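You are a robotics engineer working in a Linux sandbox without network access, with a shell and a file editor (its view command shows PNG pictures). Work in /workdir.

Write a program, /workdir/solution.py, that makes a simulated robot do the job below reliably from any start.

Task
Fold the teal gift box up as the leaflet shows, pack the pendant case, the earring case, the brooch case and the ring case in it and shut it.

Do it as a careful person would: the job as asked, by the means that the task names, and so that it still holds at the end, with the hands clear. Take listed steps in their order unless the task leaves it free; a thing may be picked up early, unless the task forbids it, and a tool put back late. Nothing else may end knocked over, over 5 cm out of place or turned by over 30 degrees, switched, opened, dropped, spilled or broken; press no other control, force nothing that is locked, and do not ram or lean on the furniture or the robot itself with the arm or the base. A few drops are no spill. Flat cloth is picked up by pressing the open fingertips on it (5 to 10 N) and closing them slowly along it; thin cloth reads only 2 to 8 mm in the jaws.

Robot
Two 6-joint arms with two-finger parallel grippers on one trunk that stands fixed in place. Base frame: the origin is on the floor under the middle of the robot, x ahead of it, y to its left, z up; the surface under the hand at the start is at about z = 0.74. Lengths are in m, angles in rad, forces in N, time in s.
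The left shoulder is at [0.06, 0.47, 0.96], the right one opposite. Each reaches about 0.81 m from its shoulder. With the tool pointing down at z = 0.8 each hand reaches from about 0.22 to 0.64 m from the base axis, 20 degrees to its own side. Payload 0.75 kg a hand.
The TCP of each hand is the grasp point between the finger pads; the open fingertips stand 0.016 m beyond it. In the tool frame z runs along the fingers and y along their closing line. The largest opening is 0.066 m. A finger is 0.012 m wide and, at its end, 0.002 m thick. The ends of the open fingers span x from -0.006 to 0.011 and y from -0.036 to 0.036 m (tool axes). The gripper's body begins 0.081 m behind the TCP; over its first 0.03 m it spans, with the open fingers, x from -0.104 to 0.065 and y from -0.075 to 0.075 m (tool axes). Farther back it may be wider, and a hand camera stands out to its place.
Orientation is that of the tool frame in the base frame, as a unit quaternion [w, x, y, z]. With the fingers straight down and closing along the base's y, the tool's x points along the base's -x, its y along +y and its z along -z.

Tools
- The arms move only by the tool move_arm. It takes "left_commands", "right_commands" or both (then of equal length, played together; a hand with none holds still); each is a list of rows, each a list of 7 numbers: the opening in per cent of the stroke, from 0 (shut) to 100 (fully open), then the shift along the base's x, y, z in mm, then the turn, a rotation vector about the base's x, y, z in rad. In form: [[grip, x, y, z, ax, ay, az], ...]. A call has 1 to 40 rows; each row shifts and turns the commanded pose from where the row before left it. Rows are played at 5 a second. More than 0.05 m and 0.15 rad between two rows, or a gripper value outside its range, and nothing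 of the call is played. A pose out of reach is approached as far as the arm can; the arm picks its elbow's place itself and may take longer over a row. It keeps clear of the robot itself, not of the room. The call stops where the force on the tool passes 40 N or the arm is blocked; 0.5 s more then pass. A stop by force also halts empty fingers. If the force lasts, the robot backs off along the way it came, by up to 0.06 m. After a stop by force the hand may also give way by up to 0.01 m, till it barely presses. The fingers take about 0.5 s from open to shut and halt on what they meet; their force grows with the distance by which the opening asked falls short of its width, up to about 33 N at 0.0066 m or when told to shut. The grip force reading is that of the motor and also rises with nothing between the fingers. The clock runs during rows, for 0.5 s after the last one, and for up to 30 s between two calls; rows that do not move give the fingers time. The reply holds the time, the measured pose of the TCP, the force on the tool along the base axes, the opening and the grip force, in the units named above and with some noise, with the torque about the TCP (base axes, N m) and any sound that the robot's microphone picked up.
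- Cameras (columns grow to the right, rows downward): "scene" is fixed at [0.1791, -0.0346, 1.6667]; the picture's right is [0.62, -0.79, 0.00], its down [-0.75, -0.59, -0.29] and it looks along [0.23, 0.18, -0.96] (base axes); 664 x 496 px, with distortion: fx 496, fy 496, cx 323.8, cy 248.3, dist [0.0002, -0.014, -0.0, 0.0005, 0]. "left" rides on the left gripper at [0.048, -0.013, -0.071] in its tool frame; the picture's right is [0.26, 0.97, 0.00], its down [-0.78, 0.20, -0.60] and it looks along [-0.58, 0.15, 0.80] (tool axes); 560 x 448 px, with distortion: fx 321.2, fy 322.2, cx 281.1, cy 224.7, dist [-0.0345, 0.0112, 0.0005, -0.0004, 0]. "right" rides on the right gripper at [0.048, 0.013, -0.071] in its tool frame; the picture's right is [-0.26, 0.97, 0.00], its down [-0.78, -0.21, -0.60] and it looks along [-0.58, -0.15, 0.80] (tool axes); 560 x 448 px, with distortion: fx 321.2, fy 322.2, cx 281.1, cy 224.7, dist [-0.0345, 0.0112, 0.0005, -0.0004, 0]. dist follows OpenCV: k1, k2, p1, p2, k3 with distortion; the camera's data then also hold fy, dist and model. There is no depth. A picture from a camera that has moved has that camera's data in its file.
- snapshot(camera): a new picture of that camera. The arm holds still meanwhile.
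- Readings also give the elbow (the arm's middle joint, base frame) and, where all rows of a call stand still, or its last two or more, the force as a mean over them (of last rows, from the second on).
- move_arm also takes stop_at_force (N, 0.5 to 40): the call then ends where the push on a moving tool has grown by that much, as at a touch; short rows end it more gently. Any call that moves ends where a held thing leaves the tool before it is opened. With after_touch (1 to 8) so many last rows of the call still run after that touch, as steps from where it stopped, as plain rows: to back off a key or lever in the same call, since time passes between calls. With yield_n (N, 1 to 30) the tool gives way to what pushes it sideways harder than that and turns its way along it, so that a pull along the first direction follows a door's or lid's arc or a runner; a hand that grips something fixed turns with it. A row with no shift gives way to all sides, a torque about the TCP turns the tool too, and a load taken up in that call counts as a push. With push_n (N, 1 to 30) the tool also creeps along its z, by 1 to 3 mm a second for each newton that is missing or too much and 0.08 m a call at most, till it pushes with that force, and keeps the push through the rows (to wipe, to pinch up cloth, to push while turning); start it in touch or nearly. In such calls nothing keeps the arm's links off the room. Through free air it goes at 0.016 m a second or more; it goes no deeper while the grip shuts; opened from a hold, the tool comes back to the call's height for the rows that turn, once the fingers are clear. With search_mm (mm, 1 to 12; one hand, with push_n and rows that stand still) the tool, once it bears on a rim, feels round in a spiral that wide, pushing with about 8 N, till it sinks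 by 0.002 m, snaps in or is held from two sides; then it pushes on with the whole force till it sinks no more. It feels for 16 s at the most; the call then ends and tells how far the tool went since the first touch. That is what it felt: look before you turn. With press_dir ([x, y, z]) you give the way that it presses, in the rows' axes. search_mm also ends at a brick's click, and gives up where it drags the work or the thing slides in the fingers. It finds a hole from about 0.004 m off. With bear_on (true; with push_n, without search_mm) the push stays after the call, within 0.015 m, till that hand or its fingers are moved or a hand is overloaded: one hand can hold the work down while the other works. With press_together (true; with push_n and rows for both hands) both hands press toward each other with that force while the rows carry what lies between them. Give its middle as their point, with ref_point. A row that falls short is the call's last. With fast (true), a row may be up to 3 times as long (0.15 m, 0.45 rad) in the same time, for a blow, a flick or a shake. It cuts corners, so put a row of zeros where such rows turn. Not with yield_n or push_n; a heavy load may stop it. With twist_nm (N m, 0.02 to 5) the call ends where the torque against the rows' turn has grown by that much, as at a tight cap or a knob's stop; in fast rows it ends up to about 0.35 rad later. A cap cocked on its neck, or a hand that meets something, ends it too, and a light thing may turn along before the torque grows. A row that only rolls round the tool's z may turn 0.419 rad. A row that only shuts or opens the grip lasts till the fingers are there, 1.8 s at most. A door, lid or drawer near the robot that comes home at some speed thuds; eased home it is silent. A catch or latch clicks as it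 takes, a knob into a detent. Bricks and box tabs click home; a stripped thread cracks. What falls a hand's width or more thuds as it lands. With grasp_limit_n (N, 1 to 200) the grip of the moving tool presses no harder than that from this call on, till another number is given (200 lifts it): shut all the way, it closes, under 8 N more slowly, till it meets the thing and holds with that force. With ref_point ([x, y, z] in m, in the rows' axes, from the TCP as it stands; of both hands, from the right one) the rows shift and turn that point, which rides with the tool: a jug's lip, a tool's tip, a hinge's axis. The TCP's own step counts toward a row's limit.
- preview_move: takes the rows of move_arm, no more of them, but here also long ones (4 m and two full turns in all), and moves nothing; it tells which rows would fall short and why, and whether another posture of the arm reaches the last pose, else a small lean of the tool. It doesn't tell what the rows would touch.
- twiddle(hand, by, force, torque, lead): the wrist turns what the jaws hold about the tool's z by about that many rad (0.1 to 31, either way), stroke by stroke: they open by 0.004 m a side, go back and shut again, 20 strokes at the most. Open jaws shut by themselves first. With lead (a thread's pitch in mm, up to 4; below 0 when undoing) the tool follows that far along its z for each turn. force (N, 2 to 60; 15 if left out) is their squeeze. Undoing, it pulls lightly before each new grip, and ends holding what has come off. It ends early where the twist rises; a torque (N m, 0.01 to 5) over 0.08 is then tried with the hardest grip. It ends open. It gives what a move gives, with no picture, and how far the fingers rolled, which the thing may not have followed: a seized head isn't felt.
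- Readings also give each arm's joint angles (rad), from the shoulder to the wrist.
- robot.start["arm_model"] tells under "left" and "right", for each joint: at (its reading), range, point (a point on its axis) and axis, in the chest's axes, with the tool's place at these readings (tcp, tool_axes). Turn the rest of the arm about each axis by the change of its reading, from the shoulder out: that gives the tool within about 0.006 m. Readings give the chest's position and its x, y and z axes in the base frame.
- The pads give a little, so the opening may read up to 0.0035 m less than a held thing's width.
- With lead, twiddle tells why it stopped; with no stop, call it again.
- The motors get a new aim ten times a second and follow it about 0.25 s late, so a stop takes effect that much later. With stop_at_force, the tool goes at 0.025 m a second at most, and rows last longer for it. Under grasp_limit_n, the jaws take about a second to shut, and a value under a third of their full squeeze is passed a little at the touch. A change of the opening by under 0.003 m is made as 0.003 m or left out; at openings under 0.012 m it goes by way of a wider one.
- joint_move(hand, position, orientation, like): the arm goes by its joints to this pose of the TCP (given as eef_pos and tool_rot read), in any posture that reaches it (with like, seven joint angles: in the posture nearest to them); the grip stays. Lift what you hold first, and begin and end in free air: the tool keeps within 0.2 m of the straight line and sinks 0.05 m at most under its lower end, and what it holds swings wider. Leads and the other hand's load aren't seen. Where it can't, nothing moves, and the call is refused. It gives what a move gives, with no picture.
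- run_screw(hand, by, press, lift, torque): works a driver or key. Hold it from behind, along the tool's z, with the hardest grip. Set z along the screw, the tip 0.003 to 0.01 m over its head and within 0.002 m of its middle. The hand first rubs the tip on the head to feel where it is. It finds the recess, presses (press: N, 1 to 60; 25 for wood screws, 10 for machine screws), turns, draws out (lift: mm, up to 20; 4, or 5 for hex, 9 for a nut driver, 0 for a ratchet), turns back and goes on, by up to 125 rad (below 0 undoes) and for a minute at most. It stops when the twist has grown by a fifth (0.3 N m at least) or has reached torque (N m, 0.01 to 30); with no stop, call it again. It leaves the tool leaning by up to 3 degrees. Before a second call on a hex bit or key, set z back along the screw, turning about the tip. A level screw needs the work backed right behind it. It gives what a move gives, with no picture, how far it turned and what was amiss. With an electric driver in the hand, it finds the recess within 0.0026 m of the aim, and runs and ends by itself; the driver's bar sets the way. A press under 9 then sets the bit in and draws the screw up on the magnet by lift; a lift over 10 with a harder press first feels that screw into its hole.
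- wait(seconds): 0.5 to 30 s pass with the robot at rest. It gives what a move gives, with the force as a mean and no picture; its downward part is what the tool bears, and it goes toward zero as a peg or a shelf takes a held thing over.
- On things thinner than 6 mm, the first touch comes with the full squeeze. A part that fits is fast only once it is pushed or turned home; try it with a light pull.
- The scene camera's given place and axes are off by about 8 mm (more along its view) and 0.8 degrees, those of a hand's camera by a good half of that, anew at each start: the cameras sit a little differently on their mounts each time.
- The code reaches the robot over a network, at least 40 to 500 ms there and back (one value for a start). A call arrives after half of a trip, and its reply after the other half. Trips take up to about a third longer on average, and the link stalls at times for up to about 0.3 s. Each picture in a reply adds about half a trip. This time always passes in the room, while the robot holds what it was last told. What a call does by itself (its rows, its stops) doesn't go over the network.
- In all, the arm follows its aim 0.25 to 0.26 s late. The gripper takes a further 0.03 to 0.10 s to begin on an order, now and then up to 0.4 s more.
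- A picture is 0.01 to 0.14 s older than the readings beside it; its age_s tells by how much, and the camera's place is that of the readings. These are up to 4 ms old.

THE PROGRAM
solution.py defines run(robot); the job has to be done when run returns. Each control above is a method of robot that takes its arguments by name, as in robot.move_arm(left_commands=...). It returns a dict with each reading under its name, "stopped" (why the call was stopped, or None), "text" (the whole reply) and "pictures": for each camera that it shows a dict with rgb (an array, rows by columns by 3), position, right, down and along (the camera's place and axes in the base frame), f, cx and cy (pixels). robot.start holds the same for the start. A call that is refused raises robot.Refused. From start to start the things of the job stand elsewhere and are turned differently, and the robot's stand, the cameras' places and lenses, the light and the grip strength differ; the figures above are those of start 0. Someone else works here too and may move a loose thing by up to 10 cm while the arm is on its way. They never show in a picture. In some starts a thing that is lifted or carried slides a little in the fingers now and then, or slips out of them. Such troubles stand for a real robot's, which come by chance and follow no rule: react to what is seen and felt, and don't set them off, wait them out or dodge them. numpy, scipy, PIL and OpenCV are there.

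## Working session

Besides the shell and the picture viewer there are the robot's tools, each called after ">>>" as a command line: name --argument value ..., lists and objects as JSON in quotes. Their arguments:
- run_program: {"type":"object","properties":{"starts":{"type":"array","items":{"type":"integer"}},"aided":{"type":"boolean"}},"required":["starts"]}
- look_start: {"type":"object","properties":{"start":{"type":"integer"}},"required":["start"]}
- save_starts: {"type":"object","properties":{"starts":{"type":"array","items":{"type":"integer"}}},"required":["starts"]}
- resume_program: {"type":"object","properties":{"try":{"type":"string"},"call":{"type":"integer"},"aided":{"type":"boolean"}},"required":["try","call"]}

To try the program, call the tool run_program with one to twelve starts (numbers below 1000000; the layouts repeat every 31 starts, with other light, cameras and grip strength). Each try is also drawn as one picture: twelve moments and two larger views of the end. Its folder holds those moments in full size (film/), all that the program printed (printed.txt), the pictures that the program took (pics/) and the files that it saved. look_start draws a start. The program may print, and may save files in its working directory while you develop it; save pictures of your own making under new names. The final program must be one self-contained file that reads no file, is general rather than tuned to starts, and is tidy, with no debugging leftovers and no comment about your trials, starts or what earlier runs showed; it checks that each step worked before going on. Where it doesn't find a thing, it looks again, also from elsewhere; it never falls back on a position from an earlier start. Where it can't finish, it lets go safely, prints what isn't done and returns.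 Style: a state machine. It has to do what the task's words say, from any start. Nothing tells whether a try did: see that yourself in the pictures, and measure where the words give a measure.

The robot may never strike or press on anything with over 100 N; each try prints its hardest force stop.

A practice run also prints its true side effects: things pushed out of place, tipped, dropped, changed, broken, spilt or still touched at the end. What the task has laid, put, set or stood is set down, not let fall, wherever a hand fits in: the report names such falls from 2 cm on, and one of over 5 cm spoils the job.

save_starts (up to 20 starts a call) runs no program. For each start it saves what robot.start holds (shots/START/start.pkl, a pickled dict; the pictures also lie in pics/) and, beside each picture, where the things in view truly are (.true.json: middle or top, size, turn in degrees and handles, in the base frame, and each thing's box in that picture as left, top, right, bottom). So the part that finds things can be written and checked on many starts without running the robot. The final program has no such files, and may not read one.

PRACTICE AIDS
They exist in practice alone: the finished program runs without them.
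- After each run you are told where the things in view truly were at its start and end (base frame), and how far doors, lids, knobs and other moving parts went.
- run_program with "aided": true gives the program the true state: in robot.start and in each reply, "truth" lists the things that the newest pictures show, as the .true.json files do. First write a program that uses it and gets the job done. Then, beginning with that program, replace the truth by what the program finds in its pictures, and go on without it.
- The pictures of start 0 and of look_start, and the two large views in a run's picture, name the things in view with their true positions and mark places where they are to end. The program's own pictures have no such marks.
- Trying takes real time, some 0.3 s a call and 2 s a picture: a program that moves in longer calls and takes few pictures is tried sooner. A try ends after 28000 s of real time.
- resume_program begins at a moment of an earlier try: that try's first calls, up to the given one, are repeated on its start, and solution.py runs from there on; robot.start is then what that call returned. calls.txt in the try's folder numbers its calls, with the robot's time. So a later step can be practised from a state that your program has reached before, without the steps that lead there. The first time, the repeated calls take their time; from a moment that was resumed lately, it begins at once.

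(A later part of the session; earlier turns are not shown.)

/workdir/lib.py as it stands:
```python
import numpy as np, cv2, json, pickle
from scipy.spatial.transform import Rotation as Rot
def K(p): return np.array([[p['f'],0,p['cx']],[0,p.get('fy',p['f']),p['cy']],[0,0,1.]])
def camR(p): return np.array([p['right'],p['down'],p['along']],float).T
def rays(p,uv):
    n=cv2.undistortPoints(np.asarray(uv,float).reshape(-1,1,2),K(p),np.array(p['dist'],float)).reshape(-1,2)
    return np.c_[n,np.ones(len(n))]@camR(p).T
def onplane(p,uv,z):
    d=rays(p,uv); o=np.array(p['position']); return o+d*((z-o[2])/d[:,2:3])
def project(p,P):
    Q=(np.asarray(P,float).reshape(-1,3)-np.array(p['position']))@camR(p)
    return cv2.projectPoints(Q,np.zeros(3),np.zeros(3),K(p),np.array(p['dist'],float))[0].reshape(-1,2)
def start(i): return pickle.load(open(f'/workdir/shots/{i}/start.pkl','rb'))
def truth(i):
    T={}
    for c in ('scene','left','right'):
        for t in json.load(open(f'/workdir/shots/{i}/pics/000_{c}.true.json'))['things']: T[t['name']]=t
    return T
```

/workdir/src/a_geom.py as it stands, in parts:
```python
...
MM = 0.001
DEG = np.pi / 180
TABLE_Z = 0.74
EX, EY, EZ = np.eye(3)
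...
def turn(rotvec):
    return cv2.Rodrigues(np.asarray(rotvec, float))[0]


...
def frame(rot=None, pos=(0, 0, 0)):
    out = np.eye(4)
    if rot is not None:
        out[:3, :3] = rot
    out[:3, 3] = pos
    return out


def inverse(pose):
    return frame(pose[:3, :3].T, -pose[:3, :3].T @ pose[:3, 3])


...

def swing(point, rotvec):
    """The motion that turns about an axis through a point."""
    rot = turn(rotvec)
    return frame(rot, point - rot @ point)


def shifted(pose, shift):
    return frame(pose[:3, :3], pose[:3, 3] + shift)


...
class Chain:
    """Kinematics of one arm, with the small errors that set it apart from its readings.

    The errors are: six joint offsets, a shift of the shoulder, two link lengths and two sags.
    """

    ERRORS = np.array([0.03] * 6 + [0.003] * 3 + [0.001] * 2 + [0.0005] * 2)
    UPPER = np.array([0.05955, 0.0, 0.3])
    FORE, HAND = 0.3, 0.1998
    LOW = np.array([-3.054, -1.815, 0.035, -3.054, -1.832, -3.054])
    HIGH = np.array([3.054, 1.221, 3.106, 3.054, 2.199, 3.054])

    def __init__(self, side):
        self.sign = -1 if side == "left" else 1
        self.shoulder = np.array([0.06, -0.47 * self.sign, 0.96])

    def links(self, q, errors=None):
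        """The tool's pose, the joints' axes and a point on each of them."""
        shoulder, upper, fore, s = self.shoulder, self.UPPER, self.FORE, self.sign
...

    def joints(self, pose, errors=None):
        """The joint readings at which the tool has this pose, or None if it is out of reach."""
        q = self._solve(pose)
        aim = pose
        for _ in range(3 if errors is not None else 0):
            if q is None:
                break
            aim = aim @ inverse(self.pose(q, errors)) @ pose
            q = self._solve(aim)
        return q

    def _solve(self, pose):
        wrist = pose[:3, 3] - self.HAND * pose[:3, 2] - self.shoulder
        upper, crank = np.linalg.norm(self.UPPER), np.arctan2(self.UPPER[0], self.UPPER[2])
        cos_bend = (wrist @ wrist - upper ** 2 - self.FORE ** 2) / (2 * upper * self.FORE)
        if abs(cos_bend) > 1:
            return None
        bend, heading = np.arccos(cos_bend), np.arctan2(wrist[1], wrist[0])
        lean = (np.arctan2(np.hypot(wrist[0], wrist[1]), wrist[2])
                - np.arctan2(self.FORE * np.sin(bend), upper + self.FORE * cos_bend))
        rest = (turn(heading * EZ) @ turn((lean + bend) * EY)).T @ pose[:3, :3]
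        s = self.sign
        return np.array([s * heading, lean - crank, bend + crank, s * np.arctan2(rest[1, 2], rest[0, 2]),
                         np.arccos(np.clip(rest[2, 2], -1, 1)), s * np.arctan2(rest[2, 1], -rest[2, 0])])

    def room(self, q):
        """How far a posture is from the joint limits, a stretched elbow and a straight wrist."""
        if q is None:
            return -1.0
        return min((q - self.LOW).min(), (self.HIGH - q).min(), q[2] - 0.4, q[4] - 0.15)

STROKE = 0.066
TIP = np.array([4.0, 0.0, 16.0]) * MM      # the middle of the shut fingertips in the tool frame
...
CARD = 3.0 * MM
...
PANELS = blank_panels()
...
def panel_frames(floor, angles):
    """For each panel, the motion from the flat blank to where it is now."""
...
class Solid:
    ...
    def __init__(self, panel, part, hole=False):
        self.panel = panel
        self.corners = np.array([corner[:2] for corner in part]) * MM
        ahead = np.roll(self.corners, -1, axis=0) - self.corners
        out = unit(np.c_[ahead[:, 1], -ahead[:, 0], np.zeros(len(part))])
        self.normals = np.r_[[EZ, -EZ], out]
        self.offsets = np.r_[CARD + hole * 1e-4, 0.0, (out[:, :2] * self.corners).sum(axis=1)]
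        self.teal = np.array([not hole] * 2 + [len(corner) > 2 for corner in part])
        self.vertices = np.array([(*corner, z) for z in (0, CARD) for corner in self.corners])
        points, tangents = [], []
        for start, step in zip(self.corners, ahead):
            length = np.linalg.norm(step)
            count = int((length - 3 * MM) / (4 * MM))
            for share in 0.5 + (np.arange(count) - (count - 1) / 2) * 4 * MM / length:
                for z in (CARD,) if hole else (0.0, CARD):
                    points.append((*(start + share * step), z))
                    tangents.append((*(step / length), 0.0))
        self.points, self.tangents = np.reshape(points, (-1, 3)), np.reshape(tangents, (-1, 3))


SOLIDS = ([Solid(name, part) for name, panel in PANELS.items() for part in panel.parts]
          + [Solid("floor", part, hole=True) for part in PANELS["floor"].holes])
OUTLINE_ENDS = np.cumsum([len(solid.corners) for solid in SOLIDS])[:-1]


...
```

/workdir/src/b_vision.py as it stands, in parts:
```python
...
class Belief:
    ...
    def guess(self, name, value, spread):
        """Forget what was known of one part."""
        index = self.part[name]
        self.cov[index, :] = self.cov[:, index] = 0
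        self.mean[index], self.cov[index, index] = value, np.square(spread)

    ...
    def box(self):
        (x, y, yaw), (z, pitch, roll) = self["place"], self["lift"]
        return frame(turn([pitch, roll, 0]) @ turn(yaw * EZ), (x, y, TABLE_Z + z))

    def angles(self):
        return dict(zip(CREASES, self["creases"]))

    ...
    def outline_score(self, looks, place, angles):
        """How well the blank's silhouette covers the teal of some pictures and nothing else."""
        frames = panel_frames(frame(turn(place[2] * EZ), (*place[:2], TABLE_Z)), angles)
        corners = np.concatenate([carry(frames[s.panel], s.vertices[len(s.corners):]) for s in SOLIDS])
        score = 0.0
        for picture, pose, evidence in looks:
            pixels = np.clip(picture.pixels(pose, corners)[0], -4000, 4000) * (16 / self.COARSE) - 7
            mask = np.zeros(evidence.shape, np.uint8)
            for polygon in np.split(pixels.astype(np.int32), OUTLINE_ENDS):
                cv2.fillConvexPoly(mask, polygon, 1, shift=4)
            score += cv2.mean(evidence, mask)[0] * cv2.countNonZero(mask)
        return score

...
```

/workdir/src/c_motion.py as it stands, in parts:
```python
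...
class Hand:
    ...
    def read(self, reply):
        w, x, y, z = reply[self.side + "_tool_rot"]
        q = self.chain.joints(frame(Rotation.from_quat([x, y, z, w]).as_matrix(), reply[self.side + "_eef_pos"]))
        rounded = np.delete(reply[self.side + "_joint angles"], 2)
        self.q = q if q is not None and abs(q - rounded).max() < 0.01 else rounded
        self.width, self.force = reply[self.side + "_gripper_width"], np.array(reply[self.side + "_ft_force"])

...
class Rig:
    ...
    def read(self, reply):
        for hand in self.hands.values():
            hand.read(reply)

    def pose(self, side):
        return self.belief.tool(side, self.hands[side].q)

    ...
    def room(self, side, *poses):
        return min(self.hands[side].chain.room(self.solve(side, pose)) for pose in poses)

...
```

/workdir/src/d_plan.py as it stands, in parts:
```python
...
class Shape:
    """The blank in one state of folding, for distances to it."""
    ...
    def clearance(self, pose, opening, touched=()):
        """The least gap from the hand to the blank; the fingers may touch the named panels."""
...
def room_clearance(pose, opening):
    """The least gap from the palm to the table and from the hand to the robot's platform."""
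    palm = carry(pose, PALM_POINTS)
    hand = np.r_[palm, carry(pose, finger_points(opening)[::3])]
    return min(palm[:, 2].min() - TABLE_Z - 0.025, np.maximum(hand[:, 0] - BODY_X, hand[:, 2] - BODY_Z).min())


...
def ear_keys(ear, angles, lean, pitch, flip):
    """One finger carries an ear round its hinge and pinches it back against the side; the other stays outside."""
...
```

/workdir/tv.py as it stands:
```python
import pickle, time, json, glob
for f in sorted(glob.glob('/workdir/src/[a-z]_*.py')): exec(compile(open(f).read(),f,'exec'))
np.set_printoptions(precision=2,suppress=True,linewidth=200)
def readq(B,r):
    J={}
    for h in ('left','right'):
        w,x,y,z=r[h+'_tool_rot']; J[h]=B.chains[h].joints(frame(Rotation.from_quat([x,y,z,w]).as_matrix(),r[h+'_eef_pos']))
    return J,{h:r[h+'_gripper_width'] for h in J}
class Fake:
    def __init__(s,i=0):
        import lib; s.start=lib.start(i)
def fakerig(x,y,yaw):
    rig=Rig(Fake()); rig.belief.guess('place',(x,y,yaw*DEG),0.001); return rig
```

View /workdir/runs/025_start14/film.png

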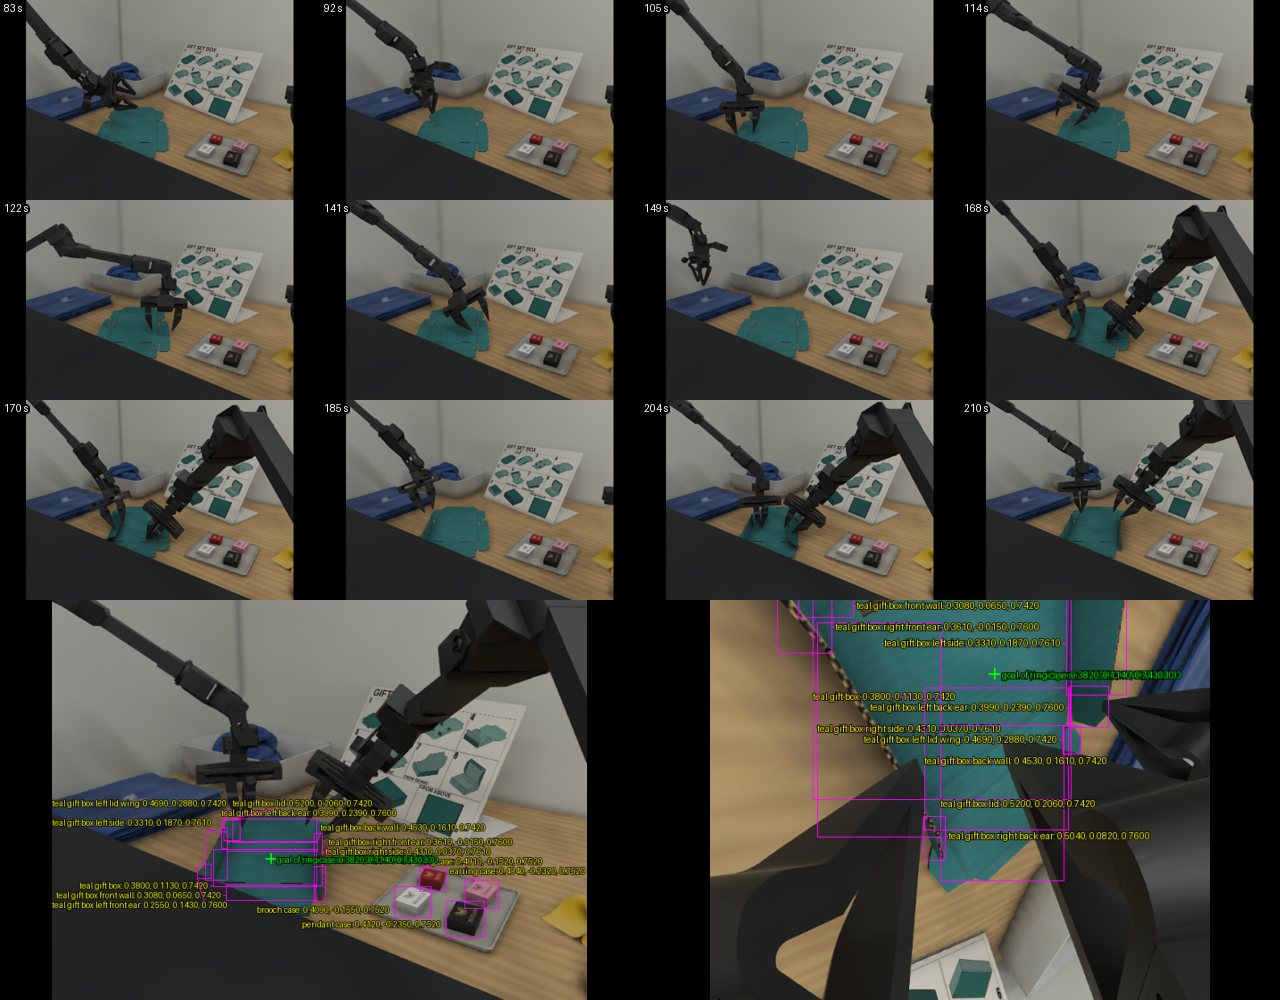

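```bash
cd /workdir; cat > t9.py <<'EOF'
exec(open('tv.py').read())
rig=fakerig(0.381,0.112,-56)
B=rig.belief
for k,v in {'left side':82,'right side':77,'left front ear':-12,'left back ear':-12,'right front ear':-10,'right back ear':-10}.items(): B.guess(k,v*DEG,0.01)
A=B.angles(); box=B.box()
for c in ('left front ear','left back ear','right front ear','right back ear'):
  for l,p,f in product((-10,5,20),(-30,-15,0,15,30),(1,-1)):
    K=ear_keys(c,A,l*DEG,p*DEG,f); S=K[::3]+K[-1:]
    rm={s:min(rig.hands[s].chain.room(rig.hands[s].chain.joints(box@k.pose)) for k in S) for s in ('left','right')}
    if max(rm.values())<0.08: continue
    print(c,l,p,f,{s:round(v,2) for s,v in rm.items()},'room %.3f'%min(room_clearance(box@k.pose,k.opening) for k in S),np.array([Shape(np.eye(4),k.angles).clearance(k.pose,k.opening,[c,PANELS[c].parent]) for k in S])*1000)
EOF
python3 t9.py | head -70
```

```text
left front ear -10 -30 1 {'left': np.float64(0.14), 'right': -1.0} room -0.021 [38.8  16.15 14.63 11.73 15.24 15.24]
left front ear -10 -30 -1 {'left': np.float64(0.48), 'right': -1.0} room 0.004 [33.88 17.02  9.82  6.79 15.23 15.23]
left front ear -10 -15 1 {'left': np.float64(0.19), 'right': -1.0} room -0.044 [46.   19.19 16.5  15.4  18.14 18.14]
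left front ear -10 -15 -1 {'left': np.float64(0.19), 'right': -1.0} room -0.013 [45.92 19.05 16.43 15.13 18.14 18.14]
left front ear -10 15 1 {'left': np.float64(0.25), 'right': -1.0} room -0.082 [46.71 18.91 17.5  16.13 19.18 19.18]
left front ear -10 15 -1 {'left': np.float64(0.24), 'right': -1.0} room -0.051 [46.23 18.86 17.04 16.03 18.32 18.32]
left front ear -10 30 1 {'left': np.float64(0.51), 'right': -1.0} room -0.102 [44.32 18.11 18.49 16.31 15.85 15.85]
left front ear -10 30 -1 {'left': np.float64(0.16), 'right': -1.0} room -0.069 [44.05 17.37 18.32 16.31 15.83 15.83]
left front ear 5 -30 1 {'left': np.float64(0.61), 'right': -1.0} room -0.007 [35.23 13.65 15.17 16.25 15.09 15.09]
left front ear 5 -30 -1 {'left': np.float64(0.63), 'right': -1.0} room 0.017 [30.6   9.76  8.94 10.56 15.85 15.85]
left front ear 5 -15 1 {'left': np.float64(0.49), 'right': -1.0} room -0.029 [44.62 18.43 18.33 20.26 17.9  17.9 ]
left front ear 5 -15 -1 {'left': np.float64(0.49), 'right': -1.0} room -0.001 [42.5  17.81 18.82 20.31 17.9  17.9 ]
left front ear 5 0 1 {'left': np.float64(0.44), 'right': -1.0} room -0.054 [47.88 19.99 22.32 22.6  20.96 20.96]
left front ear 5 0 -1 {'left': np.float64(0.44), 'right': -1.0} room -0.020 [47.94 19.97 22.23 22.61 20.96 20.96]
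left front ear 5 15 1 {'left': np.float64(0.55), 'right': -1.0} room -0.072 [42.27 17.54 19.1  21.19 19.08 19.08]
left front ear 5 15 -1 {'left': np.float64(0.54), 'right': -1.0} room -0.040 [46.01 18.64 19.14 21.3  18.24 18.24]
left front ear 5 30 1 {'left': np.float64(0.65), 'right': np.float64(0.0)} room -0.090 [39.71 17.27 17.4  20.99 15.75 15.75]
left front ear 5 30 -1 {'left': np.float64(0.57), 'right': -1.0} room -0.062 [44.44 17.25 17.77 20.99 15.57 15.57]
left front ear 20 -30 1 {'left': np.float64(0.51), 'right': -1.0} room 0.002 [31.54 12.   16.05 22.33 13.07 15.85]
left front ear 20 -30 -1 {'left': np.float64(0.49), 'right': -1.0} room 0.020 [26.49  5.73 11.12 19.95 13.07 15.85]
left front ear 20 -15 1 {'left': np.float64(0.58), 'right': -1.0} room -0.020 [45.81 18.13 19.2  20.23 13.11 16.44]
left front ear 20 -15 -1 {'left': np.float64(0.57), 'right': -1.0} room 0.010 [44.79 19.4  17.06 20.13 13.11 16.44]
left front ear 20 0 1 {'left': np.float64(0.61), 'right': -1.0} room -0.043 [46.67 18.79 20.19 22.97 14.   18.99]
left front ear 20 0 -1 {'left': np.float64(0.61), 'right': -1.0} room -0.010 [46.76 18.77 19.77 22.88 14.   18.99]
left front ear 20 15 1 {'left': np.float64(0.59), 'right': -1.0} room -0.062 [44.55 17.39 21.1  22.8  13.11 17.55]
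left front ear 20 15 -1 {'left': np.float64(0.59), 'right': -1.0} room -0.029 [45.04 17.36 20.02 22.98 13.11 17.55]
left front ear 20 30 1 {'left': np.float64(0.52), 'right': np.float64(0.21)} room -0.077 [42.93 16.61 19.92 20.31 13.07 15.26]
left front ear 20 30 -1 {'left': np.float64(0.53), 'right': np.float64(0.19)} room -0.053 [42.65 18.21 18.09 20.31 13.07 14.45]
left back ear -10 -30 1 {'left': np.float64(0.3), 'right': -1.0} room 0.009 [33.38 17.03  9.93  6.86 12.66 12.66]
left back ear -10 -30 -1 {'left': np.float64(0.18), 'right': -1.0} room 0.017 [38.48 16.24 14.71 12.84 15.31 15.31]
left back ear -10 0 1 {'left': np.float64(0.17), 'right': -1.0} room 0.053 [48.44 20.48 19.22 16.49 20.45 20.45]
left back ear -10 0 -1 {'left': np.float64(0.18), 'right': -1.0} room 0.054 [48.37 20.5  19.02 16.51 20.45 20.45]
left back ear -10 15 1 {'left': np.float64(0.29), 'right': -1.0} room 0.039 [44.71 18.91 17.08 16.08 18.29 18.29]
left back ear -10 15 -1 {'left': np.float64(0.45), 'right': -1.0} room 0.041 [46.74 18.96 17.31 16.19 18.29 18.29]
left back ear -10 30 1 {'left': np.float64(0.2), 'right': -1.0} room 0.018 [44.23 17.44 18.13 16.23 17.65 17.65]
left back ear -10 30 -1 {'left': np.float64(0.6), 'right': -1.0} room 0.010 [44.39 18.17 18.3  16.23 17.8  17.8 ]
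left back ear 5 -30 1 {'left': np.float64(0.51), 'right': -1.0} room 0.023 [29.21  8.36  8.24 10.9  13.13 13.13]
left back ear 5 -30 -1 {'left': np.float64(0.51), 'right': -1.0} room 0.031 [35.41 14.51 14.85 17.11 14.59 14.59]
left back ear 5 -15 1 {'left': np.float64(0.42), 'right': -1.0} room 0.048 [42.51 17.83 18.79 20.45 18.93 18.93]
left back ear 5 -15 -1 {'left': np.float64(0.42), 'right': -1.0} room 0.054 [44.64 18.43 18.35 20.46 18.73 18.73]
left back ear 5 0 1 {'left': np.float64(0.5), 'right': -1.0} room 0.073 [47.94 19.97 22.16 22.61 20.96 20.96]
left back ear 5 0 -1 {'left': np.float64(0.51), 'right': -1.0} room 0.073 [47.88 19.99 22.33 22.6  20.96 20.96]
left back ear 5 15 1 {'left': np.float64(0.67), 'right': -1.0} room 0.055 [46.01 18.64 19.13 21.43 18.05 18.05]
left back ear 5 15 -1 {'left': np.float64(0.66), 'right': -1.0} room 0.060 [42.36 17.54 19.1  21.19 18.05 18.05]
left back ear 5 30 1 {'left': np.float64(0.48), 'right': -1.0} room 0.031 [44.44 17.25 17.75 21.   17.56 17.56]
left back ear 5 30 -1 {'left': np.float64(0.54), 'right': -1.0} room 0.024 [39.88 17.25 17.38 21.   17.56 17.56]
left back ear 20 -30 1 {'left': np.float64(0.53), 'right': -1.0} room 0.020 [26.34  5.73 10.64 18.76 13.07 15.62]
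left back ear 20 -30 -1 {'left': np.float64(0.54), 'right': -1.0} room 0.028 [32.42 11.54 16.05 22.31 13.07 14.84]
left back ear 20 -15 1 {'left': np.float64(0.58), 'right': -1.0} room 0.054 [45.48 19.4  17.03 20.13 13.11 17.41]
left back ear 20 -15 -1 {'left': np.float64(0.58), 'right': -1.0} room 0.049 [45.81 18.33 19.17 20.23 13.11 17.41]
left back ear 20 0 1 {'left': np.float64(0.58), 'right': -1.0} room 0.067 [46.76 18.77 19.77 22.61 14.   18.99]
left back ear 20 0 -1 {'left': np.float64(0.57), 'right': -1.0} room 0.067 [44.02 18.79 20.19 22.57 14.   18.99]
left back ear 20 15 1 {'left': np.float64(0.53), 'right': -1.0} room 0.049 [45.04 17.36 19.99 22.29 13.11 16.58]
left back ear 20 15 -1 {'left': np.float64(0.51), 'right': -1.0} room 0.054 [44.55 17.39 21.1  21.95 13.11 16.58]
left back ear 20 30 1 {'left': np.float64(0.43), 'right': -1.0} room 0.028 [42.65 18.21 18.12 20.15 13.07 16.12]
left back ear 20 30 -1 {'left': np.float64(0.41), 'right': -1.0} room 0.020 [42.93 16.61 19.95 19.41 13.07 16.12]
right front ear -10 0 1 {'left': -1.0, 'right': np.float64(0.21)} room 0.042 [46.56 19.74 19.09 16.43 19.79 19.79]
right front ear -10 15 1 {'left': -1.0, 'right': np.float64(0.4)} room 0.033 [45.17 17.79 17.26 15.56 18.33 18.33]
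right front ear 5 0 1 {'left': -1.0, 'right': np.float64(0.14)} room 0.067 [45.76 18.92 22.25 23.72 20.29 20.29]
right front ear 5 0 -1 {'left': -1.0, 'right': np.float64(0.11)} room 0.067 [45.66 18.96 22.34 23.71 20.29 20.29]
right front ear 5 15 1 {'left': -1.0, 'right': np.float64(0.36)} room 0.049 [43.94 17.74 19.15 20.98 18.06 18.06]
right front ear 5 15 -1 {'left': -1.0, 'right': np.float64(0.19)} room 0.054 [41.84 17.77 20.08 21.19 18.06 18.06]
right front ear 20 -15 1 {'left': np.float64(0.11), 'right': -1.0} room 0.059 [43.01 20.2  18.25 21.76 15.55 17.39]
right front ear 20 -15 -1 {'left': np.float64(0.13), 'right': -1.0} room 0.053 [43.35 18.54 18.43 23.2  15.55 17.39]
right front ear 20 0 1 {'left': np.float64(0.12), 'right': -1.0} room 0.071 [44.26 17.39 21.29 25.4  16.43 19.35]
right front ear 20 0 -1 {'left': np.float64(0.11), 'right': np.float64(0.02)} room 0.063 [44.14 17.45 20.97 25.36 16.43 19.35]
right front ear 20 15 1 {'left': np.float64(0.06), 'right': np.float64(0.25)} room 0.053 [42.3  16.93 20.27 24.26 15.55 16.56]
right front ear 20 15 -1 {'left': np.float64(0.0), 'right': np.float64(0.27)} room 0.033 [41.54 16.63 20.32 24.57 15.55 16.56]
right front ear 20 30 1 {'left': -1.0, 'right': np.float64(0.36)} room 0.033 [41.65 16.43 19.07 21.41 15.51 16.09]
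right front ear 20 30 -1 {'left': -1.0, 'right': np.float64(0.37)} room 0.009 [40.31 15.61 18.84 21.73 15.51 16.09]Exception ignored on flushing sys.stdout:
BrokenPipeError: [Errno 32] Broken pipe
```

```bash
cd /workdir; cat lay.py | head -30; python3 - <<'EOF'
import json,glob
t=json.load(open(glob.glob('/workdir/shots/14/**/*scene*.true.json',recursive=True)[0]))
t=t['things'] if isinstance(t,dict) else t
for x in t: print({k:v for k,v in x.items() if k not in('box',)})
EOF
```

```text
from tv import *
import lib, collections
names=collections.Counter()
for i in range(31):
    for k in lib.truth(i): names[k]+=1
print({k:v for k,v in names.items() if 'teal' not in k})
T=lib.truth(0)
for k,v in T.items():
    if 'teal' not in k and 'case' not in k: print(v)
ims=[]
cell=0.004
xs,ys=np.meshgrid(np.arange(0.95,0.05,-cell),np.arange(0.75,-0.5,-cell),indexing='ij')
G=np.c_[xs.ravel(),ys.ravel(),np.full(xs.size,0.742)]
for i in range(31):
    s=lib.start(i); B=Belief(); J,O=readq(B,s); im=np.zeros((xs.size,3))
    for c in ('scene','right','left'):
        p=Picture(c,s['pictures'][c],J,O); pose=B.camera(p); px,d=p.pixels(pose,G)
        ok=(d>0.05)&p.inside(px)&~p.at(B.hidden_by_robot(p,pose,3),px)
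        if c!='scene': ok&=(d<0.45)|(im.sum(1)==0)
        im[ok]=p.at(p.rgb,px)[ok]
    im=np.ascontiguousarray(im.reshape(*xs.shape,3)[...,::-1].clip(0,255).astype(np.uint8))
    for x in np.arange(0.2,0.9,0.1):
        for y in np.arange(-0.4,0.71,0.1): cv2.circle(im,(int((0.75-y)/cell),int((0.95-x)/cell)),2 if abs(y)<0.01 or abs(x-0.4)<0.01 else 1,(255,255,255),-1)
    cv2.putText(im,str(i),(3,14),0,0.5,(0,255,255),1); ims.append(im)
ims.append(im*0)
for k in range(2): cv2.imwrite('v/m%d.png'%k,np.vstack([np.hstack(ims[16*k+j:16*k+j+4]) for j in range(0,16,4)]))
{'name': 'teal gift box', 'centre': [0.374, 0.113, 0.741], 'size': [0.173, 0.133, 0.003], 'yaw': -55.0, 'tilt': 0, 'foot_top_z': [0.74, 0.743]}
{'name': 'pendant case', 'centre': [0.412, -0.235, 0.752], 'size': [0.054, 0.04, 0.017], 'yaw': 6.0, 'tilt': 0, 'foot_top_z': [0.744, 0.761]}
{'name': 'teal gift box inside', 'top': [0.376, 0.114, 0.743], 'size': [0.146, 0.096], 'yaw': -55.0}
{'name': 'earring case', 'centre': [0.494, -0.232, 0.752], 'size': [0.046, 0.036, 0.017], 'yaw': -4.0, 'tilt': 0, 'foot_top_z': [0.744, 0.761]}
{'name': 'brooch case', 'centre': [0.409, -0.155, 0.752], 'size': [0.05, 0.036, 0.017], 'yaw': -1.0, 'tilt': 0, 'foot_top_z': [0.744, 0.761]}
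{'name': 'ring case', 'centre': [0.491, -0.152, 0.752], 'size': [0.036, 0.036, 0.017], 'yaw': 10.0, 'tilt': 0, 'foot_top_z': [0.744, 0.761]}
{'name': 'order tray', 'centre': [0.451, -0.193, 0.744], 'size': [0.18, 0.18, 0.009], 'yaw': 2.0, 'tilt': 0, 'foot_top_z': [0.74, 0.749]}
{'name': 'polishing cloth', 'centre': [0.458, -0.447, 0.756], 'corners': [[0.584, -0.447, 0.746], [0.495, -0.322, 0.741], [0.345, -0.414, 0.755], [0.368, -0.5, 0.744]], 'top_z': 0.798, 'own_corners': [[0.374, -0.413, 0.741], [0.354, -0.495, 0.742], [0.524, -0.445, 0.741], [0.495, -0.322, 0.741]], 'lies_open': 0.32}
{'name': 'teal gift box front wall', 'centre': [0.303, 0.063, 0.741], 'moves': 'turns', 'axis': [-0.57, 0.82, 0.0], 'pivot': [0.32, 0.075, 0.741], 'now': -0.0, 'shut_open': [90.0, 0.0]}
{'name': 'teal gift box wall top', 'centre': [0.284, 0.05, 0.741], 'moves': 'turns', 'axis': [-0.57, 0.82, 0.0], 'pivot': [0.287, 0.052, 0.741], 'now': -0.0, 'shut_open': [90.0, 0.0]}
{'name': 'teal gift box inner wall', 'centre': [0.265, 0.037, 0.741], 'handles': [[0.256, 0.03, 0.741]], 'moves': 'turns', 'axis': [-0.57, 0.82, 0.0], 'pivot': [0.281, 0.048, 0.741], 'now': 0.0, 'shut_open': [90.0, 0.0]}
{'name': 'teal gift box left front ear', 'centre': [0.241, 0.15, 0.741], 'handles': [[0.23, 0.132, 0.741]], 'moves': 'turns', 'axis': [-0.57, 0.82, 0.0], 'pivot': [0.261, 0.165, 0.741], 'now': -0.0, 'shut_open': [90.0, 0.0]}
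{'name': 'teal gift box left side', 'centre': [0.313, 0.2, 0.741], 'moves': 'turns', 'axis': [0.82, 0.57, 0.0], 'pivot': [0.325, 0.184, 0.741], 'now': 0.0, 'shut_open': [90.0, 0.0]}
{'name': 'teal gift box right front ear', 'centre': [0.363, -0.025, 0.741], 'handles': [[0.345, -0.032, 0.741]], 'moves': 'turns', 'axis': [-0.57, 0.82, 0.0], 'pivot': [0.384, -0.011, 0.741], 'now': -0.0, 'shut_open': [90.0, 0.0]}
{'name': 'teal gift box right side', 'centre': [0.435, 0.026, 0.741], 'moves': 'turns', 'axis': [-0.82, -0.57, 0.0], 'pivot': [0.424, 0.042, 0.741], 'now': 0.0, 'shut_open': [90.0, 0.0]}
{'name': 'teal gift box back wall', 'centre': [0.445, 0.163, 0.741], 'moves': 'turns', 'axis': [0.57, -0.82, 0.0], 'pivot': [0.429, 0.151, 0.741], 'now': -0.0, 'shut_open': [90.0, 0.0]}
```

View /workdir/v/m0.png

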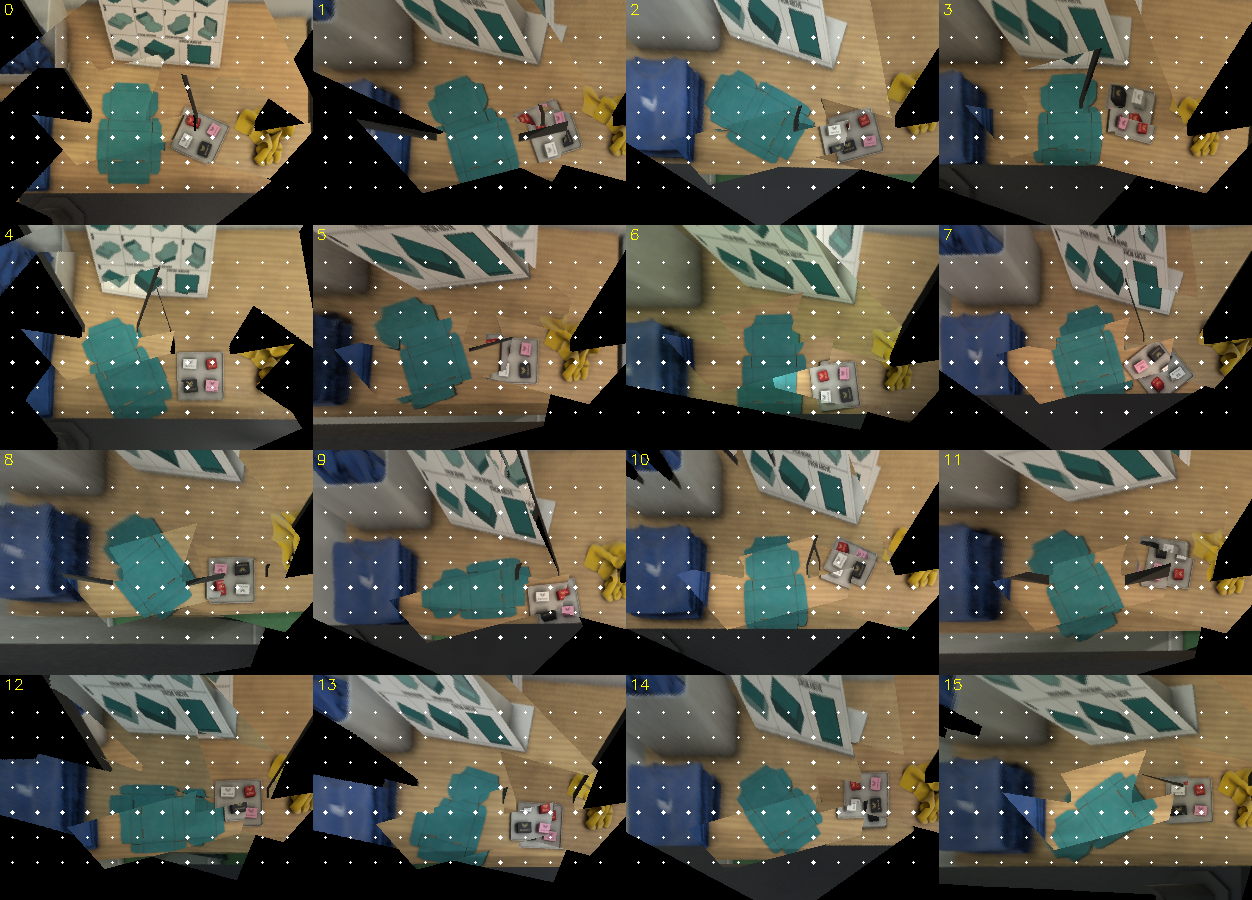

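```bash
cd /workdir; cp -r src src_old1; python3 - <<'EOF'
import re
s=open('src/a_geom.py').read()
a=s.index('    def joints(self, pose, errors=None):'); b=s.index('STROKE = 0.066')
s=s[:a]+'''    def joints(self, pose, errors=None):
        """The joint readings at which the tool has this pose (or each of many); NaN where it is out of reach."""
        q, aim = self._solve(pose), pose
        for _ in range(3 if errors is not None else 0):
            if np.isfinite(q).all():
                aim = aim @ inverse(self.pose(q, errors)) @ pose
                q = self._solve(aim)
        return q

    def _solve(self, pose):
        x, y, z = np.moveaxis(pose[..., :3, 3] - self.HAND * pose[..., :3, 2] - self.shoulder, -1, 0)
        upper, crank = np.linalg.norm(self.UPPER), np.arctan2(self.UPPER[0], self.UPPER[2])
        cos_bend = (x * x + y * y + z * z - upper ** 2 - self.FORE ** 2) / (2 * upper * self.FORE)
        bend, heading = np.arccos(np.where(abs(cos_bend) <= 1, cos_bend, np.nan)), np.arctan2(y, x)
        lean = np.arctan2(np.hypot(x, y), z) - np.arctan2(self.FORE * np.sin(bend), upper + self.FORE * cos_bend)
        cos, sin = (f(np.stack([heading, lean + bend]))[..., None] for f in (np.cos, np.sin))
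        out = cos[0] * pose[..., 0, :3] + sin[0] * pose[..., 1, :3]
        across = cos[0] * pose[..., 1, :3] - sin[0] * pose[..., 0, :3]
        under, along = cos[1] * out - sin[1] * pose[..., 2, :3], sin[1] * out + cos[1] * pose[..., 2, :3]
        s = self.sign
        return np.stack([s * heading, lean - crank, bend + crank, s * np.arctan2(across[..., 2], under[..., 2]),
                         np.arccos(np.clip(along[..., 2], -1, 1)), s * np.arctan2(along[..., 1], -along[..., 0])], -1)

    def room(self, q):
        """How far a posture (or each of many) is from the joint limits, a stretched elbow and a straight wrist."""
        return np.nan_to_num(np.minimum(q - self.EASY, self.HIGH - q).min(axis=-1), nan=-1.0)


'''+s[b:]
s=s.replace("    LOW = np.array([-3.054, -1.815, 0.035, -3.054, -1.832, -3.054])\n","    EASY = np.array([-3.054, -1.815, 0.4, -3.054, 0.15, -3.054])\n")
s=s.replace('''def swing(point''','''def placed(place):
    """The frame of a thing on the table at (x, y, yaw), or of each of many."""
    place = np.asarray(place, float)
    out = np.zeros(place.shape[:-1] + (4, 4)) + frame(pos=(0, 0, TABLE_Z))
    out[..., :2, 3] = place[..., :2]
    out[..., 0, 0] = out[..., 1, 1] = np.cos(place[..., 2])
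    out[..., 1, 0], out[..., 0, 1] = np.sin(place[..., 2]), -np.sin(place[..., 2])
    return out


def swing(point''')
s=s.replace('''        self.points, self.tangents = np.reshape(points, (-1, 3)), np.reshape(tangents, (-1, 3))
''','''        self.points, self.tangents = np.reshape(points, (-1, 3)), np.reshape(tangents, (-1, 3))
        spans = zip(self.corners.min(axis=0), self.corners.max(axis=0))
        grid = np.array([(*spot, 0) for spot in product(*(np.arange(low, high, 9 * MM)[1:] for low, high in spans))])
        grid = grid.reshape(-1, 3)
        within = grid[(grid @ self.normals.T <= self.offsets).all(axis=1)]
        self.cloud = np.r_[within, self.points[::4], self.vertices[:len(part)]] + CARD / 2 * EZ
''')
open('src/a_geom.py','w').write(s)
s=open('src/c_motion.py').read()
s=s.replace("self.q = q if q is not None and abs(q - rounded).max() < 0.01 else rounded","self.q = q if abs(q - rounded).max() < 0.01 else rounded")
open('src/c_motion.py','w').write(s)
s=open('src/b_vision.py').read()
s=s.replace("panel_frames(frame(turn(place[2] * EZ), (*place[:2], TABLE_Z)), angles)","panel_frames(placed(place), angles)")
open('src/b_vision.py','w').write(s)
EOF
cat > t9.py <<'EOF'
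exec(open('tv.py').read())
for side in ('left','right'):
    c=Chain(side); rng=np.random.default_rng(0)
    Q=rng.uniform([-1,-0.5,0.6,-2.5,0.3,-2.5],[1,1,2.2,2.5,2,2.5],(200,6)); P=np.array([c.pose(q) for q in Q])
    print(np.median(abs(c.joints(P)-Q).max(1)), abs(c.joints(P[0])-Q[0]).max(), c.room(Q[0]), c.room(c.joints(shifted(P[0],EX*2))))
print(sum(len(s.cloud) for s in SOLIDS))
t=time.time(); c.joints(np.tile(P,(2000,1,1,1))); print(time.time()-t)
EOF
python3 t9.py
```

```text
4.440892098500626e-16 3.3306690738754696e-16 0.26555763829791146 -1.0
4.440892098500626e-16 3.3306690738754696e-16 0.26555763829791146 -1.0
1696
0.24603915214538574
```

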